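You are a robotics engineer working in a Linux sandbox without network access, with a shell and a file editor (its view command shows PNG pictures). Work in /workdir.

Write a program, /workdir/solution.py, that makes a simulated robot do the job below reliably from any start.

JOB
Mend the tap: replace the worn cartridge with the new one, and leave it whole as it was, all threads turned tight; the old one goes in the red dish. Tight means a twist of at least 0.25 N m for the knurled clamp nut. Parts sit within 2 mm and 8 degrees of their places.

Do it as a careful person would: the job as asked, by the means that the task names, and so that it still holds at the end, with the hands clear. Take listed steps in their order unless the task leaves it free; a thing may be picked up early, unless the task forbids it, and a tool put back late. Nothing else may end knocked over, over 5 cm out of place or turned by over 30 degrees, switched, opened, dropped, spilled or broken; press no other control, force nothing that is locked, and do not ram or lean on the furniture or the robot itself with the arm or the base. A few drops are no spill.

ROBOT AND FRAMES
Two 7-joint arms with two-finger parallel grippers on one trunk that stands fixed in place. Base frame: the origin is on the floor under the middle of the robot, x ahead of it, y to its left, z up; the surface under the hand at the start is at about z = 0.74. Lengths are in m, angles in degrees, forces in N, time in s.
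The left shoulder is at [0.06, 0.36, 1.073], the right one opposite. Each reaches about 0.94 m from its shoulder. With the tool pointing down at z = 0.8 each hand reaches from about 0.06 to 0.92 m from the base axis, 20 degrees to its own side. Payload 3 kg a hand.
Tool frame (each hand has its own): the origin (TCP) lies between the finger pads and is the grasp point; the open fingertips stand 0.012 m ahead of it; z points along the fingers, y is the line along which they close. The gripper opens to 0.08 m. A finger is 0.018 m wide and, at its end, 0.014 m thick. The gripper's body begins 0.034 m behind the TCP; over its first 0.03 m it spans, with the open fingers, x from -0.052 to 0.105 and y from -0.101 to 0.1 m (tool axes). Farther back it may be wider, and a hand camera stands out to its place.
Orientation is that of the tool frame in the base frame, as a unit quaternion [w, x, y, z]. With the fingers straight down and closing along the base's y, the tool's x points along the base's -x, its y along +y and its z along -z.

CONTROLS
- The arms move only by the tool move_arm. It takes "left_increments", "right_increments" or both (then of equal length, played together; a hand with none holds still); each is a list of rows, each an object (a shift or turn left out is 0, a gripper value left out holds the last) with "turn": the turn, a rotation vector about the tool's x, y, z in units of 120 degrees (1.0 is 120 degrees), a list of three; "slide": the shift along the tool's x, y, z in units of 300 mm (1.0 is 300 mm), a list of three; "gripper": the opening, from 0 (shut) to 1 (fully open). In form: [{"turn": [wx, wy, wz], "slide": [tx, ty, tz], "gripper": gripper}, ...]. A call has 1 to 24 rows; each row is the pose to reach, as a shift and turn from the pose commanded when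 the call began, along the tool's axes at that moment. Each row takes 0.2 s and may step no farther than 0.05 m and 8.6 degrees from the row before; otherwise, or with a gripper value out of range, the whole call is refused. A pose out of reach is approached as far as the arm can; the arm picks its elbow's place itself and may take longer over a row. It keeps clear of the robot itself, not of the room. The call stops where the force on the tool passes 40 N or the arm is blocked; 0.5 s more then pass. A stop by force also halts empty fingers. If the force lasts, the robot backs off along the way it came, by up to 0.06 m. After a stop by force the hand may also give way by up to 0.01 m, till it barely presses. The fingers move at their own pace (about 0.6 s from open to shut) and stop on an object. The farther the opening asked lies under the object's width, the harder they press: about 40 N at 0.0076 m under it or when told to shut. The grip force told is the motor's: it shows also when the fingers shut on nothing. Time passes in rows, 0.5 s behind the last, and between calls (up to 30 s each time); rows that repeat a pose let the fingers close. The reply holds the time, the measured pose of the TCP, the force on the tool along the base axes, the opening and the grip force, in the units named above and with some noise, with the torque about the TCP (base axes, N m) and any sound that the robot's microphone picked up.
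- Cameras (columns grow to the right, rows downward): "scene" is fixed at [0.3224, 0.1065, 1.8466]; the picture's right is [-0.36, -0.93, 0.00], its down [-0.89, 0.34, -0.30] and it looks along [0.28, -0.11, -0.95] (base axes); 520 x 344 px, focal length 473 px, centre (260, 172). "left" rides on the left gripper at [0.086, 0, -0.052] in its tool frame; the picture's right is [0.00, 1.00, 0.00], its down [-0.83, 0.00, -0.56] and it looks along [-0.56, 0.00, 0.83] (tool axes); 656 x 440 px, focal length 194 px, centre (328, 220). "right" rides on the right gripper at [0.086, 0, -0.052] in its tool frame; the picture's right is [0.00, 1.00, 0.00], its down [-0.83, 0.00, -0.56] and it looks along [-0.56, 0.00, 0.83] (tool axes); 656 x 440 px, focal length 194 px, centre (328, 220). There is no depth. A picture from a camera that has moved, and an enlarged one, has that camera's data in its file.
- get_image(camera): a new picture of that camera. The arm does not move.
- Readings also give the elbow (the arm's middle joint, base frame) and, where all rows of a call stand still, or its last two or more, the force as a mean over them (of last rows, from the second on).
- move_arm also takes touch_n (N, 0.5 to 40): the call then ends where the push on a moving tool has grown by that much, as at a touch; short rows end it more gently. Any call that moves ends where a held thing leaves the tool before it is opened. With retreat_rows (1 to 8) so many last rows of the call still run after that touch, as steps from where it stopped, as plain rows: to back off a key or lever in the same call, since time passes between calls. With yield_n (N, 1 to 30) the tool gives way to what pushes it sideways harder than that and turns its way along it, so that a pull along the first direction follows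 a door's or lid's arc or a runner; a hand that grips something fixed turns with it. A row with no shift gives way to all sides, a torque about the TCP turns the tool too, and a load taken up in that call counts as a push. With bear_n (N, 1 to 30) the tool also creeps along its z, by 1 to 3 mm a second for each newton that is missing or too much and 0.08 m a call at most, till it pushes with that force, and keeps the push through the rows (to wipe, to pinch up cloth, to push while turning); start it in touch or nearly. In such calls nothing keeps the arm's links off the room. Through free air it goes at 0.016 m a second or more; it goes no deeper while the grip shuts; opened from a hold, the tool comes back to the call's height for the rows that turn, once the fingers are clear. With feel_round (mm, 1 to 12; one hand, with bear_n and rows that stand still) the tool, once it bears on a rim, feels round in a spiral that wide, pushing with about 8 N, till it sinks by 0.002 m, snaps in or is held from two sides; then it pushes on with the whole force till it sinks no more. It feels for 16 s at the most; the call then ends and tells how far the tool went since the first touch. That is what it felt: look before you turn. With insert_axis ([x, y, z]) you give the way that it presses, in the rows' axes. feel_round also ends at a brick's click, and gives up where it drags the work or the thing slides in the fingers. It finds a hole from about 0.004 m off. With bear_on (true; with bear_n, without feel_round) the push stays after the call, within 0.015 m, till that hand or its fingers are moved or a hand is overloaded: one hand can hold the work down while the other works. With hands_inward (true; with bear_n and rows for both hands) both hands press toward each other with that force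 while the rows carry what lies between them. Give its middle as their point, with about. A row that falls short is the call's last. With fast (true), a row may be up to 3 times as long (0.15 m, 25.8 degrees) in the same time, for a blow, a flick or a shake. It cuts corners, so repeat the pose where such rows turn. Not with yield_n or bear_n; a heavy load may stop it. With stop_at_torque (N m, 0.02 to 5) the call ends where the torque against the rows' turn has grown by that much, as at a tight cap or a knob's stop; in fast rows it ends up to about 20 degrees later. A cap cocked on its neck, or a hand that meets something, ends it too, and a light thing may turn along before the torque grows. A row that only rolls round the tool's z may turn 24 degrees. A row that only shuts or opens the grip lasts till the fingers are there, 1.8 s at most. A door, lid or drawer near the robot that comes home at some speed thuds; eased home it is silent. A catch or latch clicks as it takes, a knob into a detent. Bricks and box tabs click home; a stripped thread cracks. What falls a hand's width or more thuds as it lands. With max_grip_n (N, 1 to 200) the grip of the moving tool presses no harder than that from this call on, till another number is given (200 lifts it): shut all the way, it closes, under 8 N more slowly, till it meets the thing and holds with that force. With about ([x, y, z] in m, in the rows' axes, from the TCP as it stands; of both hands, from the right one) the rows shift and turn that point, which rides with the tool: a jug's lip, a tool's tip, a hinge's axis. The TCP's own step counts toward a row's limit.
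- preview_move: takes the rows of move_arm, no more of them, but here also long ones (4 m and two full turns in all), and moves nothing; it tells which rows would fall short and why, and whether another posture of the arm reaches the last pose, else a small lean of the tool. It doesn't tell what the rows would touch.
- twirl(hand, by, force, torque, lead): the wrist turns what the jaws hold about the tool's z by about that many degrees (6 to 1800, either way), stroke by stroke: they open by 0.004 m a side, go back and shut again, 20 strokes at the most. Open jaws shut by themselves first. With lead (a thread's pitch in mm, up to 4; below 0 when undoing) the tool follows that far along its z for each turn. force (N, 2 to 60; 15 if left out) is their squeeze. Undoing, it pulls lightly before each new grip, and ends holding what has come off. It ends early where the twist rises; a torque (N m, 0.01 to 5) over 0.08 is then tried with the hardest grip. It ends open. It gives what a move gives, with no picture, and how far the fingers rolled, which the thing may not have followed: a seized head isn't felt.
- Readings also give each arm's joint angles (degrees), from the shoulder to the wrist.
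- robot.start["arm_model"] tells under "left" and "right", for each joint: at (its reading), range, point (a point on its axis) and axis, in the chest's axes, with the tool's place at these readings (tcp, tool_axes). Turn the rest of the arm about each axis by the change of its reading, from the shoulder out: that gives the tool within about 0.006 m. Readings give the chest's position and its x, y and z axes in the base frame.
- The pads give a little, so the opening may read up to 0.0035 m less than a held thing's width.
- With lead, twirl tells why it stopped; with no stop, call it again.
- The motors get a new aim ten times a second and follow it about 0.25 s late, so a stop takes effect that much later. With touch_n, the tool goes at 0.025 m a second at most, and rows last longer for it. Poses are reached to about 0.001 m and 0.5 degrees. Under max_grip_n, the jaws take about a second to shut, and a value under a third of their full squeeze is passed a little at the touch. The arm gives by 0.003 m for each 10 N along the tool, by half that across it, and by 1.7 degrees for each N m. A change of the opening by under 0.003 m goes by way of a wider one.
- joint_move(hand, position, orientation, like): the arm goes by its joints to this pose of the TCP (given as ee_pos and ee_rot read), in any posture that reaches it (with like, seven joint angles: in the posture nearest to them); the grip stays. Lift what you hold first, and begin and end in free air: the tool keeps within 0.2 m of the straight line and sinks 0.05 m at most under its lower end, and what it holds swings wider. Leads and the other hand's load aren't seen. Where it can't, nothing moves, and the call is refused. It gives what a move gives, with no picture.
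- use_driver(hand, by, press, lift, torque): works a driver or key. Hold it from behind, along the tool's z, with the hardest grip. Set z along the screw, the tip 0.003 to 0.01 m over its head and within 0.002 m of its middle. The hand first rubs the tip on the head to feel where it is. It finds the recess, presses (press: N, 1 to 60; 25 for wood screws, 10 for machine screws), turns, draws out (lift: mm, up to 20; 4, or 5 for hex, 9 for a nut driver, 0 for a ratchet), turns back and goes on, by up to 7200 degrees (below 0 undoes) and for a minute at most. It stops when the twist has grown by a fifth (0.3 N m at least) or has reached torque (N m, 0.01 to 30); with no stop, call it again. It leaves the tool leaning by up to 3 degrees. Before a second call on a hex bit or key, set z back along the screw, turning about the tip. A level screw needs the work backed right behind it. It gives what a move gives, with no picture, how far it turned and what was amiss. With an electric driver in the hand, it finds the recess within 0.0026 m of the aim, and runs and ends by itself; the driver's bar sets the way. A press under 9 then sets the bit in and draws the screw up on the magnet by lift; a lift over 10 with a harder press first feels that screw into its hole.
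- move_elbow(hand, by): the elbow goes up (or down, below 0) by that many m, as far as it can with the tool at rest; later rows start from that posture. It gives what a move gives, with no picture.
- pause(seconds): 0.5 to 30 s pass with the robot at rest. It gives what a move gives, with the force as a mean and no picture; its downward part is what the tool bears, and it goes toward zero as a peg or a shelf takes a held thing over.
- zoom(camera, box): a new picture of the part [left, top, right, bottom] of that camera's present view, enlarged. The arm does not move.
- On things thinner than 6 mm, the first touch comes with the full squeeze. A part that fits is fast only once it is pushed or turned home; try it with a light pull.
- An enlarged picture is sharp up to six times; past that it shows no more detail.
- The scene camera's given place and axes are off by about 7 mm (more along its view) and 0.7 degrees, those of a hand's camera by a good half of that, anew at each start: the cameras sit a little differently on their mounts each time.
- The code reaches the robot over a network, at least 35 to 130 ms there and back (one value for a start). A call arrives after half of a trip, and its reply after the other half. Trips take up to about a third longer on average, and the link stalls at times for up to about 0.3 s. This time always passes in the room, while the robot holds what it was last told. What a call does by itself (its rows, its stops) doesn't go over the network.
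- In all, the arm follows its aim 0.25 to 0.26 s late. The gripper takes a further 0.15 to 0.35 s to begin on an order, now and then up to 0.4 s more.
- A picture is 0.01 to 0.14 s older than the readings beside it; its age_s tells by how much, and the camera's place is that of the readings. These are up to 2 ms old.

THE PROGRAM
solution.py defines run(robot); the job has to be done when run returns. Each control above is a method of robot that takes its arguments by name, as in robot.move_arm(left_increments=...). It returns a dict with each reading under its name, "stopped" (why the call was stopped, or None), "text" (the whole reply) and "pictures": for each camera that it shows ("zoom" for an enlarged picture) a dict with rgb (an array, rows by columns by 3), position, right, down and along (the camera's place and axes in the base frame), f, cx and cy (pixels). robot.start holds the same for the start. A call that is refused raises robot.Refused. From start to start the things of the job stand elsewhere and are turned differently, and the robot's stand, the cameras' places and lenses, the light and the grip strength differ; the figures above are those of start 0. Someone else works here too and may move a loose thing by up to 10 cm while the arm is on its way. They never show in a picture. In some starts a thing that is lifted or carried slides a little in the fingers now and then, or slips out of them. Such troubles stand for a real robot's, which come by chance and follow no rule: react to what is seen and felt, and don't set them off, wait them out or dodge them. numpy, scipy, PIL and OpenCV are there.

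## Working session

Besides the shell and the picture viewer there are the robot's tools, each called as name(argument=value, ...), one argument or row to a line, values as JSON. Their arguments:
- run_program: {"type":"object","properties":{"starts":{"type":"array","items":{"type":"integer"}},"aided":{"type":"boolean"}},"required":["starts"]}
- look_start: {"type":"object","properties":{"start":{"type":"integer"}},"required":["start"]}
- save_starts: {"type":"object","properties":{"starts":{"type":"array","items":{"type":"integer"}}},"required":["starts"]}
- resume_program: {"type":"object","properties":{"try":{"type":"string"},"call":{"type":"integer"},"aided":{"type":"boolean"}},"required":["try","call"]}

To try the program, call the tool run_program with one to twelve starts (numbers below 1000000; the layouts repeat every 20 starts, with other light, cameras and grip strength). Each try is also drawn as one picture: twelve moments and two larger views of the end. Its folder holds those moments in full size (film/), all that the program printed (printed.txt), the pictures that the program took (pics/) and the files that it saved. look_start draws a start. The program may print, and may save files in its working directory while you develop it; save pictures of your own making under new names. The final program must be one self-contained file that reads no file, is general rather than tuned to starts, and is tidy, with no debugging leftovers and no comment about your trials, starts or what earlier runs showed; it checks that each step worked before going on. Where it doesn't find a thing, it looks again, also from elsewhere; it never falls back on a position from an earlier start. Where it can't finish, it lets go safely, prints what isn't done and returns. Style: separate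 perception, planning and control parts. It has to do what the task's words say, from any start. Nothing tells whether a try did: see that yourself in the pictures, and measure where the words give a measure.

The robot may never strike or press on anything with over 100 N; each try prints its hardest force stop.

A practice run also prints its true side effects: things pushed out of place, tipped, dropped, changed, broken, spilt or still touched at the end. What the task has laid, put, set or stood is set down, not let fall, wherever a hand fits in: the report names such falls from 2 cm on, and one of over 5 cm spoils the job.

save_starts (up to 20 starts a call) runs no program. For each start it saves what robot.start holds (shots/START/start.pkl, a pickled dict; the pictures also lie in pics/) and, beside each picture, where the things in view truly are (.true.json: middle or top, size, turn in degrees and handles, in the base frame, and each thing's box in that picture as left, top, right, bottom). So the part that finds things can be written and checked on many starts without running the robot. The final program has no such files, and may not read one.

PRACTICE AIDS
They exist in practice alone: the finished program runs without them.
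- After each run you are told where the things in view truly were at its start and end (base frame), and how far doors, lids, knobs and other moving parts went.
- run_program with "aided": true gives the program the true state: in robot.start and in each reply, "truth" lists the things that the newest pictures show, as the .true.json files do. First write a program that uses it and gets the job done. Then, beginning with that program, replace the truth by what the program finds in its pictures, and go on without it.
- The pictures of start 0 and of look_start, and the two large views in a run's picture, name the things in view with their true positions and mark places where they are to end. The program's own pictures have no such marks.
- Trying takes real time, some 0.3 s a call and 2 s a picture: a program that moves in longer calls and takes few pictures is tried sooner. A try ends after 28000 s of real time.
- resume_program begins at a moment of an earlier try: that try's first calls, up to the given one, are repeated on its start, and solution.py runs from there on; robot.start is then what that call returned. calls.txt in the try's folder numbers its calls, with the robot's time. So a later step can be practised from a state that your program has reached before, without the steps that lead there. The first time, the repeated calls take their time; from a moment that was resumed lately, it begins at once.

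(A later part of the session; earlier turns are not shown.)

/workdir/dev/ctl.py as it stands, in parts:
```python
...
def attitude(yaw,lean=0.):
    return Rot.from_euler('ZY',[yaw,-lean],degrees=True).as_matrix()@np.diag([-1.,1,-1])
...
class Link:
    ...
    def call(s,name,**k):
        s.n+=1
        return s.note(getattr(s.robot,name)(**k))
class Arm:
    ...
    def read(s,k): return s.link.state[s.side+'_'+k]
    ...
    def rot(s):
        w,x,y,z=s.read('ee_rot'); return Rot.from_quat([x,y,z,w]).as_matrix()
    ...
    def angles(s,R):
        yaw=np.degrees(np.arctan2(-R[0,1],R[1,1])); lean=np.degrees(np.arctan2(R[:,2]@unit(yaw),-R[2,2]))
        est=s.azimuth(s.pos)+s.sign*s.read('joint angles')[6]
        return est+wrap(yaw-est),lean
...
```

run_program(
  starts=[1,2],
  aided=true,
)

```text
start 1: the program ran to its end; ended at 383 s after 167 calls; force stops 3, the hardest at 40 N; side effects: none; picture: runs/024_start1/film.png
truly, at the start (base frame, m): mixer tap middle [0.534, -0.141, 0.798], turned -49.0 degrees; new cartridge middle [0.532, 0.33, 0.777], turned -6.0 degrees; chrome dome cover middle [0.516, -0.121, 0.859], turned -49.0 degrees; tap lever middle [0.538, -0.146, 0.892], turned -49.0 degrees; mixer scrap top [0.5, -0.39, 0.744], turned -62.0 degrees; red dish middle [0.5, -0.39, 0.751], turned -62.0 degrees; tap leaflet middle [0.799, -0.163, 0.873], turned -77.0 degrees; grey parts tray middle [0.454, 0.117, 0.746], turned -78.0 degrees
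truly, at the end (base frame, m): mixer tap middle [0.532, -0.142, 0.798], turned -49.0 degrees; new cartridge middle [0.514, -0.121, 0.856], turned -50.0 degrees; chrome dome cover middle [0.515, -0.121, 0.859], turned -49.0 degrees; knurled clamp nut middle [0.514, -0.121, 0.855], turned 120.0 degrees; tap lever middle [0.651, -0.022, 0.758], turned -90.0 degrees; mixer scrap top [0.5, -0.39, 0.744], turned -62.0 degrees; tap leaflet middle [0.823, -0.155, 0.873], turned -79.0 degrees; grey parts tray middle [0.454, 0.117, 0.746], turned -78.0 degrees
2.4]
   seated new (array([ 0.515, -0.121,  0.82 ]), -50.0, 0) (array([ 0.515 , -0.1212,  0.74  ]), -49.0) [ 0.5148 -0.1214  0.74  ]
shut nut     #121 t=229.8 p=[ 0.6594 -0.379   0.7547] yaw=59.8 z=[0.3 0. ] F=[-1.2, -0.4, 0.1] T=[0.01, -0.01, 0.01] w=0.0471 g=39.7 q7=-31.3
   held nut lifted: off [ 0.2 -0.3 15.3] yaw 75.1 tilt 0 w 0.0471
   held nut above: off [ 0.1 -0.3 14.7] yaw 74.8 tilt 0 w 0.0471
over nut     #128 t=236.4 p=[ 0.5156 -0.1208  0.9133] yaw=60.3 z=[-0.1  0.1] F=[0.3, -0.3, -0.3] T=[0.0, 0.01, 0.01] w=0.0471 g=40.2 q7=-14.9
   held nut over: off [ 0.5  0.4 14.3] yaw 74.7 tilt 0 w 0.0471
touch nut    #130 t=240.6 p=[ 0.5147 -0.1204  0.8684] yaw=60.3 z=[-0.1  0.1] F=[-0.6, -0.1, -1.3] T=[0.02, -0.02, 0.0] w=0.0471 g=39.9 q7=-9.2
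      gap [-0.1  1.   5.7]
twirl        #131 t=307.6 p=[ 0.5145 -0.1208  0.8639] yaw=-60.5 z=[-0.3 -0.6] F=[-0.1, -0.1, -0.9] T=[0.02, -0.02, -0.01] w=0.0714 g=0.1 q7=91.3
     1020.0 7 t: 307.6
      stopped the twist at the wrist rose to the torque asked for call 132
twirl        #132 t=345.8 p=[ 0.5145 -0.1209  0.8637] yaw=-20.3 z=[-0.3  0.1] F=[-0.4, 0.6, -0.8] T=[0.02, -0.03, 0.0] w=0.0709 g=0.1 q7=51.6
     123.0 5 t: 345.8
   seated nut (array([ 0.514, -0.121,  0.848]), 120.0, 0) (array([ 0.514 , -0.1212,  0.74  ]), -49.0) [ 0.5148 -0.1214  0.74  ]
shut dome    #143 t=357.6 p=[ 0.6901 -0.2515  0.7651] yaw=60.1 z=[ 0.2 -0.1] F=[-0.3, 0.7, -0.6] T=[0.02, -0.03, 0.01] w=0.0545 g=40.1 q7=-43.6
   held dome lifted: off [-0.4 -0.1 25.3] yaw -109.1 tilt 0 w 0.0545
   held dome above: off [-0.2 -0.3 25.1] yaw -109.0 tilt 0 w 0.0545
over dome    #150 t=364.4 p=[ 0.5148 -0.1206  0.922 ] yaw=60.0 z=[ 0.  -0.3] F=[0.0, 0.6, -0.3] T=[0.02, 0.01, -0.01] w=0.0545 g=40.0 q7=-29.0
   held dome over: off [-0.7  0.2 25. ] yaw -109.0 tilt 0 w 0.0545
touch dome   #152 t=368.9 p=[ 0.5144 -0.1212  0.8722] yaw=60.1 z=[ 0.  -0.3] F=[0.1, 0.5, 0.0] T=[0.01, 0.02, 0.01] w=0.0545 g=39.5 q7=-26.0
      gap [-0.4  0.2  0.1]
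   seated dome (array([ 0.515, -0.121,  0.847]), -49.0, 0) (array([ 0.514 , -0.1212,  0.74  ]), -49.0) [ 0.5148 -0.1214  0.74  ]
      stopped stopped in row 2 (right hand): the force on the tool passed its limit at 40 N (the readings are from after the stop); the commanded pose is now the me call 160
shut lever   #163 t=379.4 p=[0.6528 0.0131 0.8121] yaw=90.2 z=[-0.1  0.1] F=[-0.4, 0.0, -0.7] T=[0.01, -0.01, 0.0] w=0.0002 g=27.3 q7=-47.6
   held lever lifted: off [  0.8   2.2 226.5] yaw 179.8 tilt 0 w 0.0002
ERR lost

start 2: the program ran to its end; ended at 450 s after 179 calls; force stops 0; side effects: none; picture: runs/024_start2/film.png
truly, at the start (base frame, m): mixer tap middle [0.71, -0.006, 0.798], turned -58.0 degrees; new cartridge middle [0.667, 0.37, 0.78], turned -98.0 degrees; chrome dome cover middle [0.696, 0.017, 0.859], turned -58.0 degrees; tap lever middle [0.714, -0.012, 0.892], turned -58.0 degrees; mixer scrap top [0.64, -0.243, 0.744], turned -116.0 degrees; red dish middle [0.64, -0.243, 0.751], turned -116.0 degrees
truly, at the end (base frame, m): mixer tap middle [0.709, -0.007, 0.798], turned -59.0 degrees; new cartridge middle [0.695, 0.017, 0.856], turned -59.0 degrees; chrome dome cover middle [0.695, 0.017, 0.859], turned -59.0 degrees; tap lever middle [0.712, -0.013, 0.893], turned -59.0 degrees; worn cartridge middle [0.642, -0.242, 0.78], turned -119.0 degrees; mixer scrap top [0.64, -0.243, 0.744], turned -116.0 degrees; red dish middle [0.64, -0.243, 0.751], turned -116.0 degrees
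the wrist rose to the torque asked for call 131
twirl        #131 t=399.0 p=[0.6955 0.0173 0.863 ] yaw=24.8 z=[-0.1 -0. ] F=[0.3, 0.6, -0.2] T=[0.01, -0.02, 0.01] w=0.0718 g=0.0 q7=9.4
     1.0 2 t: 399.0
   seated nut (array([0.695, 0.017, 0.848]), -75.0, 0) (array([0.6948, 0.0166, 0.74  ]), -59.0) [0.6957 0.0172 0.74  ]
shut dome    #142 t=411.2 p=[ 0.551  -0.1134  0.755 ] yaw=59.7 z=[-0.   0.3] F=[-0.1, 0.4, 0.0] T=[-0.02, -0.02, 0.01] w=0.0549 g=30.9 q7=-24.1
   held dome lifted: off [-0.6  0.3 15.2] yaw -119.7 tilt 0 w 0.0549
   FELL SHORT [0.6975 0.0193 0.9605] [0.6957 0.0172 0.965 ]
   held dome above: off [-0.9 -0.  15.5] yaw -119.3 tilt 1 w 0.0549
over dome    #149 t=417.1 p=[0.697  0.0171 0.9149] yaw=60.2 z=[-0.   0.3] F=[-0.1, -1.0, -1.9] T=[0.02, -0.01, 0.03] w=0.0549 g=31.0 q7=-24.1
   held dome over: off [ 0.1 -0.1 14.9] yaw -119.2 tilt 0 w 0.0549
touch dome   #151 t=421.7 p=[0.6942 0.0165 0.862 ] yaw=60.2 z=[-0.   0.3] F=[2.1, 0.4, 1.9] T=[-0.03, 0.03, 0.02] w=0.0549 g=31.3 q7=-23.5
      gap [-1.5 -0.7 -0.5]
   seated dome (array([0.695, 0.017, 0.847]), -59.0, 0) (array([0.6948, 0.0166, 0.74  ]), -59.0) [0.6957 0.0172 0.74  ]
shut lever   #162 t=432.4 p=[0.5389 0.0783 0.7563] yaw=90.2 z=[-0.1  0.2] F=[-1.4, 0.3, -0.2] T=[0.0, -0.03, -0.02] w=0.0417 g=31.3 q7=-34.9
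   held lever lifted: off [-2.8 -0.2 17.2] yaw -179.2 tilt 0 w 0.0417
   held lever above: off [-3.6  0.6 17.5] yaw -178.9 tilt 0 w 0.0417
over lever   #169 t=438.1 p=[0.6979 0.0122 0.9167] yaw=120.0 z=[0.2 0. ] F=[0.0, -0.3, -0.4] T=[-0.01, -0.02, 0.01] w=0.0417 g=31.2 q7=-80.5
   held lever over: off [-2.9 -0.3 16.7] yaw -180.0 tilt 0 w 0.0417
touch lever  #171 t=439.9 p=[0.6971 0.0146 0.9073] yaw=120.0 z=[0.1 0.1] F=[0.0, 1.9, 0.5] T=[0.05, 0.0, -0.02] w=0.0417 g=31.0 q7=-80.3
      gap [-1.   0.3 15.8]
  more lever #172 t=441.2 p=[0.6971 0.0145 0.9074] yaw=120.0 z=[0.1 0.1] F=[-1.0, 3.0, 1.1] T=[0.04, 0.02, -0.01] w=0.0417 g=30.4 q7=-80.3
      gap [-1.   0.2 15.9]
  more lever #173 t=442.4 p=[0.6975 0.0143 0.9078] yaw=120.1 z=[-0.1  0.2] F=[-0.6, 2.2, 1.1] T=[0.04, 0.04, -0.01] w=0.0417 g=31.4 q7=-80.6
      gap [-0.6 -0.  16.3]
  more lever #174 t=443.8 p=[0.6977 0.0141 0.9077] yaw=120.3 z=[ 0.1 -0.1] F=[-0.6, -0.1, 0.8] T=[0.05, 0.03, -0.04] w=0.0417 g=31.0 q7=-80.4
      gap [-0.4 -0.2 16.2]
   seated lever (array([0.6942, 0.0166, 0.875 ]), -59.0, 0) (array([0.6948, 0.0166, 0.74  ]), -59.0) [0.6957 0.0172 0.74  ]
   FELL SHORT [ 0.4497 -0.2951  1.1025] [ 0.45 -0.3   1.1 ]
```

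```bash
cd /workdir; cut -c1-190 runs/024_start1/printed.txt; echo; cut -c1-190 runs/024_start2/printed.txt | head -80; ls runs/024_start1
```

```text
at lever     #23 t=24.0 p=[ 0.5157 -0.1214  0.8907] yaw=131.0 z=[ 0.1 -0.2] F=[0.2, 0.2, -0.2] T=[-0.01, 0.0, 0.01] w=0.0701 g=0.0 q7=-97.5
shut lever   #24 t=25.8 p=[ 0.5162 -0.1214  0.8908] yaw=131.0 z=[ 0.1 -0.2] F=[-0.4, -0.6, 0.4] T=[0.02, -0.03, 0.01] w=0.0421 g=40.4 q7=-97.6
      heard pop call 25 t 28.1
   held lever lifted: off [-0.9 -0.2 16.6] yaw -180.0 tilt 0 w 0.0421
      stopped stopped in row 5 (right hand): the force on the tool passed its limit at 40 N (the readings are from after the stop); the commanded pose is now the me call 29
   held lever low: off [-0.8  0.7 18.2] yaw -180.0 tilt 2 w 0.0421
down lever   #31 t=34.2 p=[0.6503 0.011  0.8211] yaw=90.0 z=[0.3 0.6] F=[-0.5, -0.7, 0.2] T=[0.04, -0.12, -0.05] w=0.0421 g=40.0 q7=-49.7
   put lever (array([0.651 , 0.0125, 0.74  ]), -90.0, 0)
at dome      #40 t=42.7 p=[ 0.5156 -0.1206  0.8603] yaw=60.1 z=[ 0.1 -0.2] F=[0.1, -0.8, -0.1] T=[-0.03, -0.03, -0.03] w=0.0798 g=0.0 q7=-27.0
shut dome    #41 t=44.5 p=[ 0.5154 -0.1202  0.8604] yaw=60.2 z=[-0.1  0.1] F=[-1.2, 0.5, -0.4] T=[0.01, -0.02, 0.02] w=0.0551 g=39.5 q7=-27.5
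   held dome lifted: off [ 0.4 -0.1 13.4] yaw -109.2 tilt 0 w 0.0551
      stopped stopped in row 5 (right hand): the force on the tool passed its limit at 40 N (the readings are from after the stop); the commanded pose is now the me call 46
   held dome low: off [ 0.7  0.4 14.8] yaw -109.1 tilt 0 w 0.0551
down dome    #48 t=54.3 p=[ 0.6887 -0.2507  0.7686] yaw=60.1 z=[-0.2  0. ] F=[-0.3, -0.1, 0.1] T=[0.04, 0.03, -0.02] w=0.0551 g=39.8 q7=-45.7
   put dome (array([ 0.689, -0.251,  0.74 ]), -49.0, 0)
   FELL SHORT [ 0.5149 -0.1232  0.9612] [ 0.5158 -0.1204  0.965 ]
   TAP MOVED [-0.001 -0.001  0.   ]
at nut       #57 t=63.8 p=[ 0.5153 -0.1191  0.8655] yaw=60.3 z=[-0.1 -0.1] F=[0.6, -0.3, 0.8] T=[-0.01, 0.0, 0.01] w=0.0748 g=0.0 q7=-27.3
twirl        #58 t=133.0 p=[ 0.5144 -0.1205  0.8711] yaw=261.0 z=[ 0.  -0.6] F=[0.0, -1.0, 0.2] T=[-0.01, -0.02, 0.03] w=0.0721 g=0.1 q7=-208.9
     -920.0 6 t: 133.0
      stopped it has come off its thread and is still held call 59
twirl        #59 t=151.9 p=[ 0.5146 -0.1201  0.8764] yaw=251.0 z=[ 0.1 -0.7] F=[-0.5, -0.2, -0.8] T=[0.03, 0.02, -0.02] w=0.0472 g=19.9 q7=-201.0
     -170.0 2 t: 151.9
shut nut     #60 t=153.2 p=[ 0.5146 -0.1201  0.8763] yaw=251.0 z=[ 0.1 -0.7] F=[0.5, 0.3, 0.3] T=[0.02, -0.04, -0.02] w=0.0469 g=38.9 q7=-201.0
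   held nut lifted: off [-0.1  0.1 18.2] yaw 74.8 tilt 1 w 0.0467
   held nut low: off [-0.3 -0.1 18.2] yaw 75.0 tilt 1 w 0.0467
down nut     #68 t=166.5 p=[ 0.6598 -0.38    0.7579] yaw=60.0 z=[ 0.1 -0.1] F=[0.1, -0.3, -0.9] T=[0.04, -0.03, 0.0] w=0.0467 g=38.9 q7=-39.4
   put nut (array([ 0.66, -0.38,  0.74]), 135.0, 0)
at old       #77 t=175.9 p=[ 0.5149 -0.1226  0.8725] yaw=130.7 z=[0.2 0.2] F=[0.8, -0.3, -0.8] T=[-0.02, -0.04, 0.02] w=0.0598 g=0.0 q7=-82.5
shut old     #78 t=177.6 p=[ 0.5152 -0.1223  0.8727] yaw=130.7 z=[-0.  -0.1] F=[1.7, 2.1, 0.8] T=[0.0, -0.01, -0.01] w=0.0235 g=40.2 q7=-82.6
   held old lifted: off [-2.1 -0.5 53. ] yaw -179.7 tilt 0 w 0.0235
   held old low: off [-1.8  0.6 53. ] yaw 179.7 tilt 1 w 0.0235
down old     #85 t=188.1 p=[ 0.5008 -0.3896  0.7966] yaw=60.3 z=[-0.1 -0.1] F=[0.5, 0.2, 0.6] T=[0.01, 0.02, -0.02] w=0.0235 g=39.6 q7=-35.9
   put old (array([ 0.502, -0.389,  0.744]), -120.0, 0)
shut new     #97 t=200.8 p=[0.5305 0.3309 0.7914] yaw=-6.4 z=[0.1 0.2] F=[-1.0, 0.3, -0.2] T=[0.01, -0.01, -0.01] w=0.0237 g=39.8 q7=-7.3
   held new lifted: off [-2.2  0.6 51.7] yaw 0.5 tilt 0 w 0.0237
   held new above: off [-1.5  0.1 51.5] yaw 0.2 tilt 0 w 0.0237
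over new     #104 t=209.5 p=[ 0.5159 -0.1199  0.9156] yaw=-49.2 z=[ 0.  -0.3] F=[-0.6, 1.0, -1.2] T=[-0.02, -0.02, 0.01] w=0.0237 g=39.7 q7=1.3
   held new over: off [-2.1 -0.4 51.6] yaw 0.2 tilt 0 w 0.0237
touch new    #106 t=211.0 p=[ 0.5138 -0.1204  0.9074] yaw=-49.2 z=[ 0.  -0.3] F=[-0.4, 0.9, 0.4] T=[0.0, 0.03, 0.0] w=0.0237 g=39.7 q7=1.5
      gap [ 0.1 -0.3 35.9]
  more new   #107 t=212.2 p=[ 0.5134 -0.1201  0.9062] yaw=-49.2 z=[0.3 0.6] F=[-0.4, 0.5, 0.1] T=[0.04, -0.03, 0.02] w=0.0237 g=39.4 q7=2.1
      gap [-0.3  0.  34.7]
  more new   #108 t=213.5 p=[ 0.5139 -0.1199  0.9047] yaw=-49.2 z=[0.  0.1] F=[-0.5, 3.3, 0.0] T=[0.12, 0.02, 0.02] w=0.0237 g=40.4 q7=1.7
      gap [ 0.2  0.2 33.2]
  more new   #109 t=214.9 p=[ 0.5142 -0.1196  0.9039] yaw=-49.2 z=[-0.2 -0.2] F=[0.0, 1.1, 0.2] T=[0.04, 0.0, 0.02] w=0.0237 g=40.2 q7=1.4
      gap [ 0.5  0.5 32.4]
   seated new (array([ 0.515, -0.121,  0.82 ]), -50.0, 0) (array([ 0.515 , -0.1212,  0.74  ]), -49.0) [ 0.5148 -0.1214  0.74  ]
shut nut     #121 t=229.8 p=[ 0.6594 -0.379   0.7547] yaw=59.8 z=[0.3 0. ] F=[-1.2, -0.4, 0.1] T=[0.01, -0.01, 0.01] w=0.0471 g=39.7 q7=-31.3
   held nut lifted: off [ 0.2 -0.3 15.3] yaw 75.1 tilt 0 w 0.0471
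   held nut above: off [ 0.1 -0.3 14.7] yaw 74.8 tilt 0 w 0.0471
over nut     #128 t=236.4 p=[ 0.5156 -0.1208  0.9133] yaw=60.3 z=[-0.1  0.1] F=[0.3, -0.3, -0.3] T=[0.0, 0.01, 0.01] w=0.0471 g=40.2 q7=-14.9
   held nut over: off [ 0.5  0.4 14.3] yaw 74.7 tilt 0 w 0.0471
touch nut    #130 t=240.6 p=[ 0.5147 -0.1204  0.8684] yaw=60.3 z=[-0.1  0.1] F=[-0.6, -0.1, -1.3] T=[0.02, -0.02, 0.0] w=0.0471 g=39.9 q7=-9.2
      gap [-0.1  1.   5.7]
twirl        #131 t=307.6 p=[ 0.5145 -0.1208  0.8639] yaw=-60.5 z=[-0.3 -0.6] F=[-0.1, -0.1, -0.9] T=[0.02, -0.02, -0.01] w=0.0714 g=0.1 q7=91.3
     1020.0 7 t: 307.6
      stopped the twist at the wrist rose to the torque asked for call 132
twirl        #132 t=345.8 p=[ 0.5145 -0.1209  0.8637] yaw=-20.3 z=[-0.3  0.1] F=[-0.4, 0.6, -0.8] T=[0.02, -0.03, 0.0] w=0.0709 g=0.1 q7=51.6
     123.0 5 t: 345.8
   seated nut (array([ 0.514, -0.121,  0.848]), 120.0, 0) (array([ 0.514 , -0.1212,  0.74  ]), -49.0) [ 0.5148 -0.1214  0.74  ]
shut dome    #143 t=357.6 p=[ 0.6901 -0.2515  0.7651] yaw=60.1 z=[ 0.2 -0.1] F=[-0.3, 0.7, -0.6] T=[0.02, -0.03, 0.01] w=0.0545 g=40.1 q7=-43.6
   held dome lifted: off [-0.4 -0.1 25.3] yaw -109.1 tilt 0 w 0.0545
   held dome above: off [-0.2 -0.3 25.1] yaw -109.0 tilt 0 w 0.0545
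over dome    #150 t=364.4 p=[ 0.5148 -0.1206  0.922 ] yaw=60.0 z=[ 0.  -0.3] F=[0.0, 0.6, -0.3] T=[0.02, 0.01, -0.01] w=0.0545 g=40.0 q7=-29.0
   held dome over: off [-0.7  0.2 25. ] yaw -109.0 tilt 0 w 0.0545
touch dome   #152 t=368.9 p=[ 0.5144 -0.1212  0.8722] yaw=60.1 z=[ 0.  -0.3] F=[0.1, 0.5, 0.0] T=[0.01, 0.02, 0.01] w=0.0545 g=39.5 q7=-26.0
      gap [-0.4  0.2  0.1]
   seated dome (array([ 0.515, -0.121,  0.847]), -49.0, 0) (array([ 0.514 , -0.1212,  0.74  ]), -49.0) [ 0.5148 -0.1214  0.74  ]
      stopped stopped in row 2 (right hand): the force on the tool passed its limit at 40 N (the readings are from after the stop); the commanded pose is now the me call 160
shut lever   #163 t=379.4 p=[0.6528 0.0131 0.8121] yaw=90.2 z=[-0.1  0.1] F=[-0.4, 0.0, -0.7] T=[0.01, -0.01, 0.0] w=0.0002 g=27.3 q7=-47.6
   held lever lifted: off [  0.8   2.2 226.5] yaw 179.8 tilt 0 w 0.0002
ERR lost

   FELL SHORT [0.7192 0.0259 1.0004] [0.7427 0.0343 0.99  ]
at lever     #23 t=25.1 p=[0.6963 0.0164 0.891 ] yaw=121.8 z=[-0.1  0.1] F=[-0.9, 0.6, 0.1] T=[-0.05, -0.02, 0.0] w=0.0701 g=0.2 q7=-79.5
shut lever   #24 t=27.0 p=[0.6964 0.0166 0.8912] yaw=121.8 z=[ 0.1 -0.3] F=[0.8, -0.1, 0.1] T=[-0.05, -0.03, 0.0] w=0.0416 g=31.6 q7=-79.3
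      heard pop call 25 t 29.4
   held lever lifted: off [-1.2  0.3 17.5] yaw -179.9 tilt 0 w 0.0416
   held lever low: off [-1.1  0.9 17.7] yaw 179.9 tilt 0 w 0.0416
down lever   #31 t=35.5 p=[0.5403 0.0801 0.7573] yaw=90.1 z=[ 0. -0.] F=[0.5, -0.1, 0.3] T=[0.0, -0.01, 0.03] w=0.0416 g=31.0 q7=-30.8
   put lever (array([0.54  , 0.0815, 0.74  ]), -90.0, 0)
at dome      #40 t=43.6 p=[0.6971 0.0182 0.8608] yaw=60.1 z=[-0.3 -0. ] F=[0.5, 0.1, -0.1] T=[-0.04, -0.03, 0.0] w=0.0794 g=0.0 q7=-21.1
shut dome    #41 t=45.5 p=[0.6967 0.0183 0.8606] yaw=60.1 z=[-0.2  0. ] F=[-1.4, 3.7, 0.5] T=[0.0, 0.01, -0.04] w=0.0548 g=31.3 q7=-21.2
   held dome lifted: off [ 2.7  0.1 13.7] yaw -119.1 tilt 0 w 0.0548
   held dome low: off [ 1.8 -0.3 13.5] yaw -119.1 tilt 0 w 0.0548
down dome    #48 t=55.9 p=[ 0.5512 -0.1107  0.7537] yaw=60.1 z=[-0.1 -0.1] F=[-0.1, 0.0, -0.2] T=[0.01, 0.01, 0.01] w=0.0548 g=31.3 q7=-19.0
   put dome (array([ 0.55 , -0.112,  0.74 ]), -59.0, 0)
at nut       #57 t=65.0 p=[0.6974 0.0163 0.8642] yaw=60.1 z=[ 0.1 -0.1] F=[0.6, 1.1, 0.0] T=[-0.04, 0.01, -0.02] w=0.0751 g=0.1 q7=-21.1
twirl        #58 t=134.0 p=[0.6956 0.0171 0.869 ] yaw=240.0 z=[0.1 0.6] F=[0.4, 0.7, 0.3] T=[-0.03, -0.01, 0.02] w=0.0734 g=0.0 q7=-191.8
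     -900.0 6 t: 134.0
      stopped it has come off its thread and is still held call 59
twirl        #59 t=166.8 p=[0.6951 0.0158 0.876 ] yaw=240.0 z=[0.1 0.6] F=[0.1, 0.3, -0.6] T=[0.02, -0.02, 0.0] w=0.0485 g=18.4 q7=-192.2
     -360.0 3 t: 166.8
shut nut     #60 t=168.1 p=[0.6951 0.0158 0.8758] yaw=240.0 z=[0.1 0.6] F=[-1.0, -0.7, -0.7] T=[-0.01, -0.01, -0.01] w=0.0482 g=30.2 q7=-192.2
   held nut lifted: off [ 0.2  0.3 17.5] yaw -118.0 tilt 0 w 0.0482
   FELL SHORT [ 0.4893 -0.2945  0.7668] [ 0.49   -0.29    0.7665]
   held nut low: off [ 0.6  0.  16.8] yaw -118.0 tilt 0 w 0.0482
down nut     #68 t=180.8 p=[ 0.4884 -0.2894  0.7563] yaw=59.9 z=[0.  0.2] F=[-0.3, -0.1, 0.1] T=[0.01, 0.05, -0.02] w=0.0482 g=30.8 q7=-28.8
   put nut (array([ 0.489, -0.289,  0.74 ]), -58.0, 0)
   FELL SHORT [ 0.4882 -0.2835  0.9663] [ 0.4886 -0.2886  0.965 ]
   FELL SHORT [0.7009 0.0133 0.963 ] [0.6957 0.0172 0.965 ]
at old       #77 t=190.5 p=[0.6953 0.0157 0.8716] yaw=121.6 z=[0.3 0.1] F=[0.3, 0.5, -0.3] T=[-0.02, -0.02, -0.06] w=0.0604 g=0.1 q7=-76.6
shut old     #78 t=191.7 p=[0.6957 0.016  0.872 ] yaw=121.6 z=[0.4 0.2] F=[1.3, 1.4, -0.2] T=[0.0, -0.05, 0.0] w=0.0241 g=31.3 q7=-76.6
   held old lifted: off [-0.7 -0.2 52.2] yaw -179.7 tilt 0 w 0.0241
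   held old low: off [-1.6  0.2 52.5] yaw -179.1 tilt 1 w 0.0241
down old     #85 t=201.5 p=[ 0.6411 -0.2427  0.7961] yaw=60.2 z=[0. 0.] F=[1.3, 0.3, 0.2] T=[0.02, -0.01, -0.03] w=0.0241 g=31.1 q7=-33.5
   put old (array([ 0.642, -0.242,  0.744]), -119.0, 0)
   FELL SHORT [ 0.417  -0.4475  1.0986] [ 0.42 -0.45  1.1 ]
shut new     #97 t=217.8 p=[0.6671 0.3692 0.7965] yaw=-98.0 z=[-0.1 -0.1] F=[0.1, 0.0, 0.3] T=[0.0, -0.01, 0.03] w=0.0239 g=30.9 q7=-104.0
   held new lifted: off [ 1.  -0.1 52.5] yaw 0.0 tilt 0 w 0.0239
   FELL SHORT [0.6996 0.0201 0.9707] [0.6957 0.0172 0.965 ]
   held new above: off [ 1.1  0.1 53.7] yaw 0.2 tilt 0 w 0.0239
over new     #104 t=224.2 p=[0.6958 0.0165 0.9136] yaw=-58.2 z=[-0.2 -0. ] F=[0.1, 0.5, -0.5] T=[0.02, 0.01, 0.01] w=0.0239 g=31.0 q7=-32.0
   held new over: off [ 0.8 -0.3 52.6] yaw 0.2 tilt 0 w 0.0239
touch new    #106 t=225.9 p=[0.6952 0.0147 0.9091] yaw=-58.2 z=[0.1 0.1] F=[1.9, 0.2, 0.8] T=[0.05, -0.02, 0.01] w=0.0239 g=31.1 q7=-31.6
      gap [-0.5 -2.5 35.4]
  more new   #107 t=229.4 p=[0.6955 0.0166 0.8726] yaw=-58.2 z=[ 0.1 -0.1] F=[3.2, -1.0, 0.2] T=[-0.02, -0.06, 0.03] w=0.0239 g=30.8 q7=-31.7
      gap [-0.2 -0.6 -1.1]
   seated new (array([0.695, 0.017, 0.82 ]), -58.0, 0) (array([0.6954, 0.0173, 0.74  ]), -58.0) [0.6957 0.0172 0.74  ]
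   FELL SHORT [0.417  0.4508 1.153 ] [0.42 0.45 1.15]
shut nut     #119 t=243.1 p=[ 0.4877 -0.2888  0.7549] yaw=60.1 z=[-0.1 -0.2] F=[0.3, -0.7, 0.3] T=[-0.03, 0.03, 0.0] w=0.0481 g=30.7 q7=-30.8
   held nut lifted: off [ 0.4  0.1 14.7] yaw -118.1 tilt 0 w 0.0481
   held nut above: off [ 0.8  0.1 14.4] yaw -118.0 tilt 0 w 0.0481
over nut     #126 t=250.6 p=[0.6959 0.0185 0.9147] yaw=60.0 z=[-0.1 -0.1] F=[0.7, 0.4, -1.0] T=[0.0, 0.04, 0.0] w=0.0481 g=30.8 q7=-17.4
   held nut over: off [ 0.4 -0.4 14.7] yaw -118.0 tilt 0 w 0.0481
touch nut    #128 t=254.8 p=[0.6956 0.0173 0.8685] yaw=60.0 z=[-0.1 -0.1] F=[1.4, 1.6, 0.0] T=[0.02, -0.01, -0.01] w=0.0481 g=31.2 q7=-16.9
      gap [-0.1  0.1  6.1]
twirl        #129 t=321.1 p=[0.6954 0.0173 0.863 ] yaw=-80.4 z=[-0.3 -0. ] F=[-0.8, 0.2, 0.1] T=[0.0, 0.03, 0.08] w=0.0734 g=0.0 q7=107.0
     1040.0 7 t: 321.1
twirl        #130 t=385.6 p=[0.6953 0.0174 0.863 ] yaw=32.5 z=[-0.2 -0.1] F=[0.0, -0.3, 0.4] T=[0.04, -0.01, -0.01] w=0.0735 g=0.0 q7=2.5
     420.0 7 t: 385.6
      stopped the twist at the wrist rose to the torque asked for call 131
twirl        #131 t=399.0 p=[0.6955 0.0173 0.863 ] yaw=24.8 z=[-0.1 -0. ] F=[0.3, 0.6, -0.2] T=[0.01, -0.02, 0.01] w=0.0718 g=0.0 q7=9.4
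     1.0 2 t: 399.0
   seated nut (array([0.695, 0.017, 0.848]), -75.0, 0) (array([0.6948, 0.0166, 0.74  ]), -59.0) [0.6957 0.0172 0.74  ]
shut dome    #142 t=411.2 p=[ 0.551  -0.1134  0.755 ] yaw=59.7 z=[-0.   0.3] F=[-0.1, 0.4, 0.0] T=[-0.02, -0.02, 0.01] w=0.0549 g=30.9 q7=-24.1
   held dome lifted: off [-0.6  0.3 15.2] yaw -119.7 tilt 0 w 0.0549
   FELL SHORT [0.6975 0.0193 0.9605] [0.6957 0.0172 0.965 ]
   held dome above: off [-0.9 -0.  15.5] yaw -119.3 tilt 1 w 0.0549
over dome    #149 t=417.1 p=[0.697  0.0171 0.9149] yaw=60.2 z=[-0.   0.3] F=[-0.1, -1.0, -1.9] T=[0.02, -0.01, 0.03] w=0.0549 g=31.0 q7=-24.1
   held dome over: off [ 0.1 -0.1 14.9] yaw -119.2 tilt 0 w 0.0549
touch dome   #151 t=421.7 p=[0.6942 0.0165 0.862 ] yaw=60.2 z=[-0.   0.3] F=[2.1, 0.4, 1.9] T=[-0.03, 0.03, 0.02] w=0.0549 g=31.3 q7=-23.5
      gap [-1.5 -0.7 -0.5]
   seated dome (array([0.695, 0.017, 0.847]), -59.0, 0) (array([0.6948, 0.0166, 0.74  ]), -59.0) [0.6957 0.0172 0.74  ]
shut lever   #162 t=432.4 p=[0.5389 0.0783 0.7563] yaw=90.2 z=[-0.1  0.2] F=[-1.4, 0.3, -0.2] T=[0.0, -0.03, -0.02] w=0.0417 g=31.3 q7=-34.9
   held lever lifted: off [-2.8 -0.2 17.2] yaw -179.2 tilt 0 w 0.0417
   held lever above: off [-3.6  0.6 17.5] yaw -178.9 tilt 0 w 0.0417
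over lever   #169 t=438.1 p=[0.6979 0.0122 0.9167] yaw=120.0 z=[0.2 0. ] F=[0.0, -0.3, -0.4] T=[-0.01, -0.02, 0.01] w=0.0417 g=31.2 q7=-80.5
   held lever over: off [-2.9 -0.3 16.7] yaw -180.0 tilt 0 w 0.0417
touch lever  #171 t=439.9 p=[0.6971 0.0146 0.9073] yaw=120.0 z=[0.1 0.1] F=[0.0, 1.9, 0.5] T=[0.05, 0.0, -0.02] w=0.0417 g=31.0 q7=-80.3
      gap [-1.   0.3 15.8]
  more lever #172 t=441.2 p=[0.6971 0.0145 0.9074] yaw=120.0 z=[0.1 0.1] F=[-1.0, 3.0, 1.1] T=[0.04, 0.02, -0.01] w=0.0417 g=30.4 q7=-80.3
      gap [-1.   0.2 15.9]
calls.txt
film
film.png
log.pkl
pics
printed.txt
solution.py
```

View /workdir/runs/024_start1/film.png

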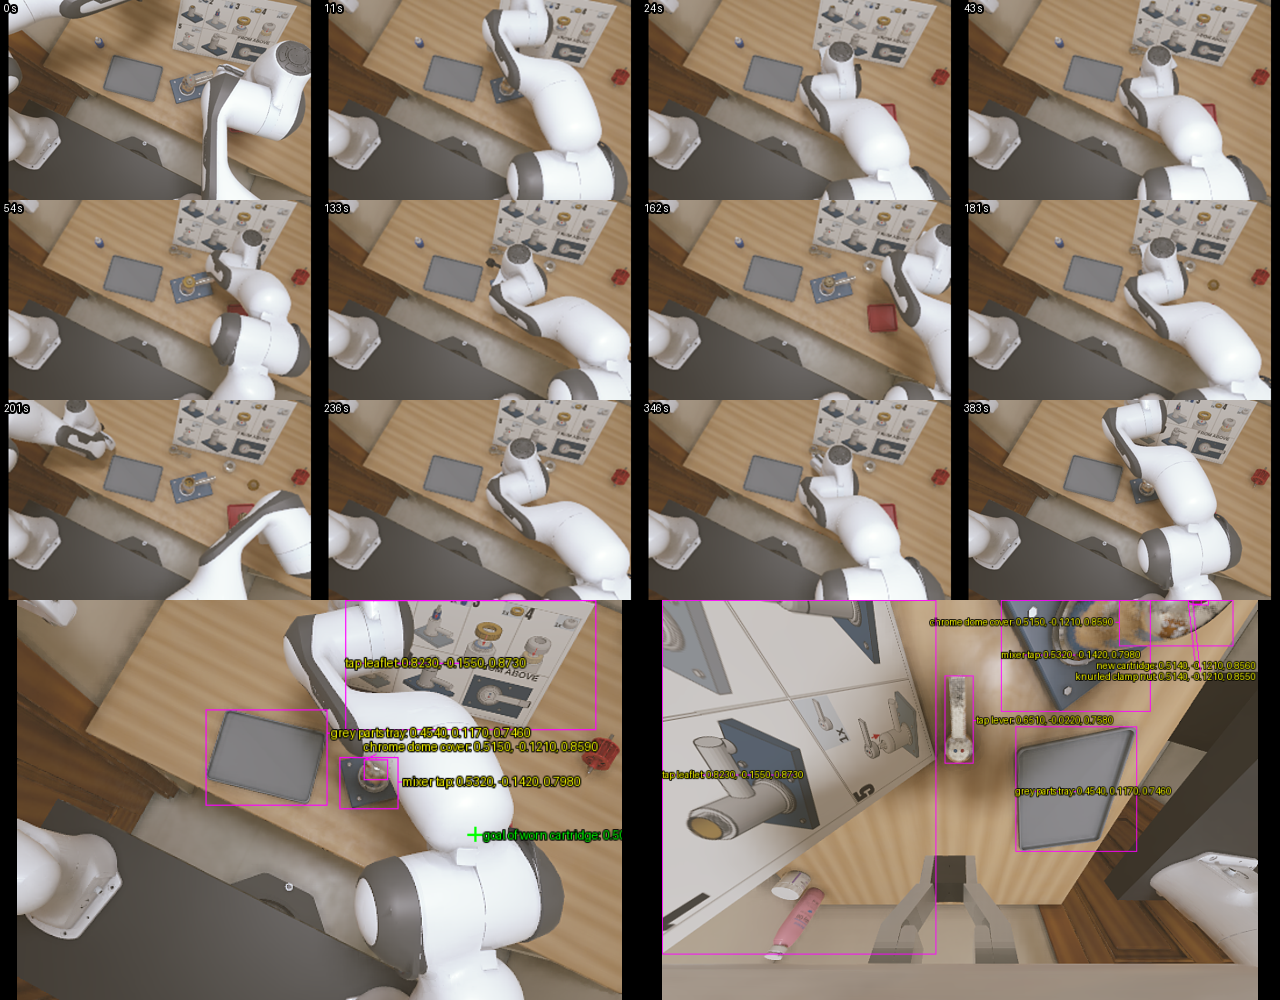

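```bash
cd /workdir; cat dev/ctl.py - > solution.py <<'E'
def run(robot):
    L=Link(robot); a=Arm(L,'right'); a.aim_rot=attitude(0)
    def mv(p,yaw,lean=0,hold=0,step=0.045,astep=8,tag=''):
        p=np.array(p,float); y0,l0=a.angles(a.aim_rot)
        n=max(1,int(np.ceil(max(np.linalg.norm(p-a.aim)/step,np.hypot(yaw-y0,lean-l0)/astep))))
        poses=[(a.aim+(p-a.aim)*i/n,attitude(y0+(yaw-y0)*i/n,l0+(lean-l0)*i/n)) for i in range(1,n+1)]
        poses+=poses[-1:]*hold
        rows=[dict(slide=list(a.aim_rot.T@(q-a.aim)/0.3),turn=list(Rot.from_matrix(a.aim_rot.T@R).as_rotvec(degrees=True)/120)) for q,R in poses]
        t=L.state['t']; r=L.call('move_arm',right_increments=rows); a.aim,a.aim_rot=poses[-1]
        def e(): return f"{((a.pos-a.aim)*1000).round(1)} {Rot.from_matrix(a.rot@a.aim_rot.T).as_rotvec(degrees=True).round(1)}"
        s=e(); dt=L.state['t']-t; L.call('pause',seconds=0.5); s2=e()
        print(f'{tag} n={n} hold={hold} dt={dt:.1f}',s,'|',s2,'elbow',a.read('elbow'),a.read('joint angles'), [l for l in r['text'].split('\n') if not re.match('(t:|left_|right_|chest|stops so)',l)])
    for hold in (0,2):
        mv([0.55,-0.3,0.965],0,hold=hold)
        mv([0.69,0.02,0.965],120,hold=hold)
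        mv([0.5,-0.45,0.965],-30,hold=hold)
        mv([0.5,-0.45,0.80],-30,hold=hold)
        mv([0.5,-0.45,0.965],-30,hold=hold)
        mv([0.69,0.02,0.965],60,hold=hold)
        mv([0.69,0.02,0.965],220,hold=hold)
        mv([0.49,-0.29,0.965],60,hold=hold)
        mv([0.49,-0.29,0.80],60,hold=hold)
        mv([0.49,-0.29,0.965],60,hold=hold)
        mv([0.55,-0.1,1.0],60,20,hold=hold)
    r=L.call('pause',seconds=1); print(r['text'])
    print(robot.preview_move(right_increments=[dict(slide=[0,0,-0.2]),dict(slide=[-2,0,0])]))
E
```

```text
(no output)
```

run_program(
  starts=[2],
  aided=true,
)

```text
start 2: the program ran to its end; ended at 90 s after 46 calls; force stops 0; side effects: none; picture: runs/025_start2/film.png
truly, at the start (base frame, m): mixer tap middle [0.71, -0.006, 0.798], turned -58.0 degrees; new cartridge middle [0.667, 0.37, 0.78], turned -98.0 degrees; chrome dome cover middle [0.696, 0.017, 0.859], turned -58.0 degrees; tap lever middle [0.714, -0.012, 0.892], turned -58.0 degrees; mixer scrap top [0.64, -0.243, 0.744], turned -116.0 degrees; red dish middle [0.64, -0.243, 0.751], turned -116.0 degrees
truly, at the end (base frame, m): mixer tap middle [0.71, -0.006, 0.798], turned -58.0 degrees; new cartridge middle [0.667, 0.37, 0.78], turned -98.0 degrees; chrome dome cover middle [0.696, 0.017, 0.859], turned -58.0 degrees; tap lever middle [0.714, -0.012, 0.892], turned -58.0 degrees; mixer scrap top [0.64, -0.243, 0.744], turned -116.0 degrees; red dish middle [0.64, -0.243, 0.751], turned -116.0 degrees; tap leaflet middle [0.941, 0.021, 0.873], turned -94.0 degrees
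[ 0.1  0.1 -0.1] elbow [0.1059, -0.4636, 1.3814] [-107.7, 21.9, 116.1, 146.0, -26.9, 47.4, -30.9] ["right joints allow a turn about the tool's z of: [160.0, -200.0]"]
 n=5 hold=2 dt=2.0 [ 0.3  0.5 -0.7] [ 0.2 -0.1 -0. ] | [ 0.2  0.3 -0.7] [ 0.2 -0.1 -0. ] elbow [0.1643, -0.373, 1.3827] [-61.7, 10.3, 88.2, 135.4, 2.5, 27.6, -37.1] ["right joints allow a turn about the tool's z of: [160.0, -220.0]"]
t: 89.5
left_ee_pos: [0.4995, 0.2793, 1.182]
left_ee_rot: [0.0, 0.0, 1.0, 0.0]
left_wrist_force: [-0.1, -0.3, 0.3]
left_mean force: [0.33, -0.16, 0.07]
left_ft_torque: [0.0, 0.01, -0.01]
left_gripper_width: 0.0799
left_grasp_force: 0.1
left_joint angles: [3.3, -20.7, 6.1, 124.0, 2.2, 76.7, 8.5]
left_elbow: [0.0245, 0.3523, 1.3972]
right_ee_pos: [0.5502, -0.0997, 0.9993]
right_ee_rot: [0.152, -0.492, 0.853, 0.088]
right_wrist_force: [0.0, -0.4, 0.3]
right_mean force: [-0.05, -0.01, 0.07]
right_ft_torque: [0.01, 0.02, -0.02]
right_gripper_width: 0.0802
right_grasp_force: 0.1
right_joint angles: [-61.7, 10.3, 88.2, 135.4, 2.5, 27.6, -37.1]
right_elbow: [0.1643, -0.373, 1.3827]
chest position: [-0.0001, -0.0001, 1.073]
chest axes: [[1.0, 0.0, 0.0], [0.0, 1.0, 0.0], [0.0, 0.0, 1.0]]
{'stopped': None, 'text': 'right hand would fall short: row 2 (row 2: the arm is stretched; short by 0.266 m and 0.0 degrees; no clear posture reaches the last pose from here)', 'right hand would fall short': 'row 2 (row 2: the arm is stretched; short by 0.266 m and 0.0 degrees; no clear posture reaches the last pose from here)', 'truth': [{'name': 'mixer tap', 'centre': [0.71, -0.006, 0.798], 'size': [0.185, 0.11, 0.117], 'yaw': -58.0, 'tilt': 0, 'foot_top_z': [0.74, 0.857]}, {'name': 'new cartridge', 'centre': [0.667, 0.37, 0.78], 'size': [0.035, 0.035, 0.073], 'yaw': -98.0, 'tilt': 0, 'foot_top_z': [0.744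, 0.817]}, {'name': 'chrome dome cover', 'centre': [0.696, 0.017, 0.859], 'size': [0.056, 0.056, 0.025], 'yaw': -58.0, 'tilt': 0, 'foot_top_z': [0.847, 0.872]}, {'name': 'tap lever', 'centre': [0.714, -0.012, 0.892], 'size': [0.111, 0.042, 0.036], 'yaw': -58.0, 'tilt': 0, 'foot_top_z': [0.874, 0.91]}, {'name': 'mixer scrap', 'top': [0.64, -0.243, 0.744], 'size': [0.112, 0.112], 'yaw': -116.0}, {'name': 'red dish', 'centre': [0.64, -0.243, 0.751], 'size': [0.12, 0.12, 0.022], 'yaw': -116.0, 'tilt': 0, 'foot_top_z': [0.74, 0.762]}, {'name': 'tap leaflet', 'centre': [0.941, 0.021, 0.873], 'size': [0.42, 0.193, 0.265], 'yaw': -94.0, 'tilt': 0, 'foot_top_z': [0.74, 1.005]}], 'pictures': {}}
```

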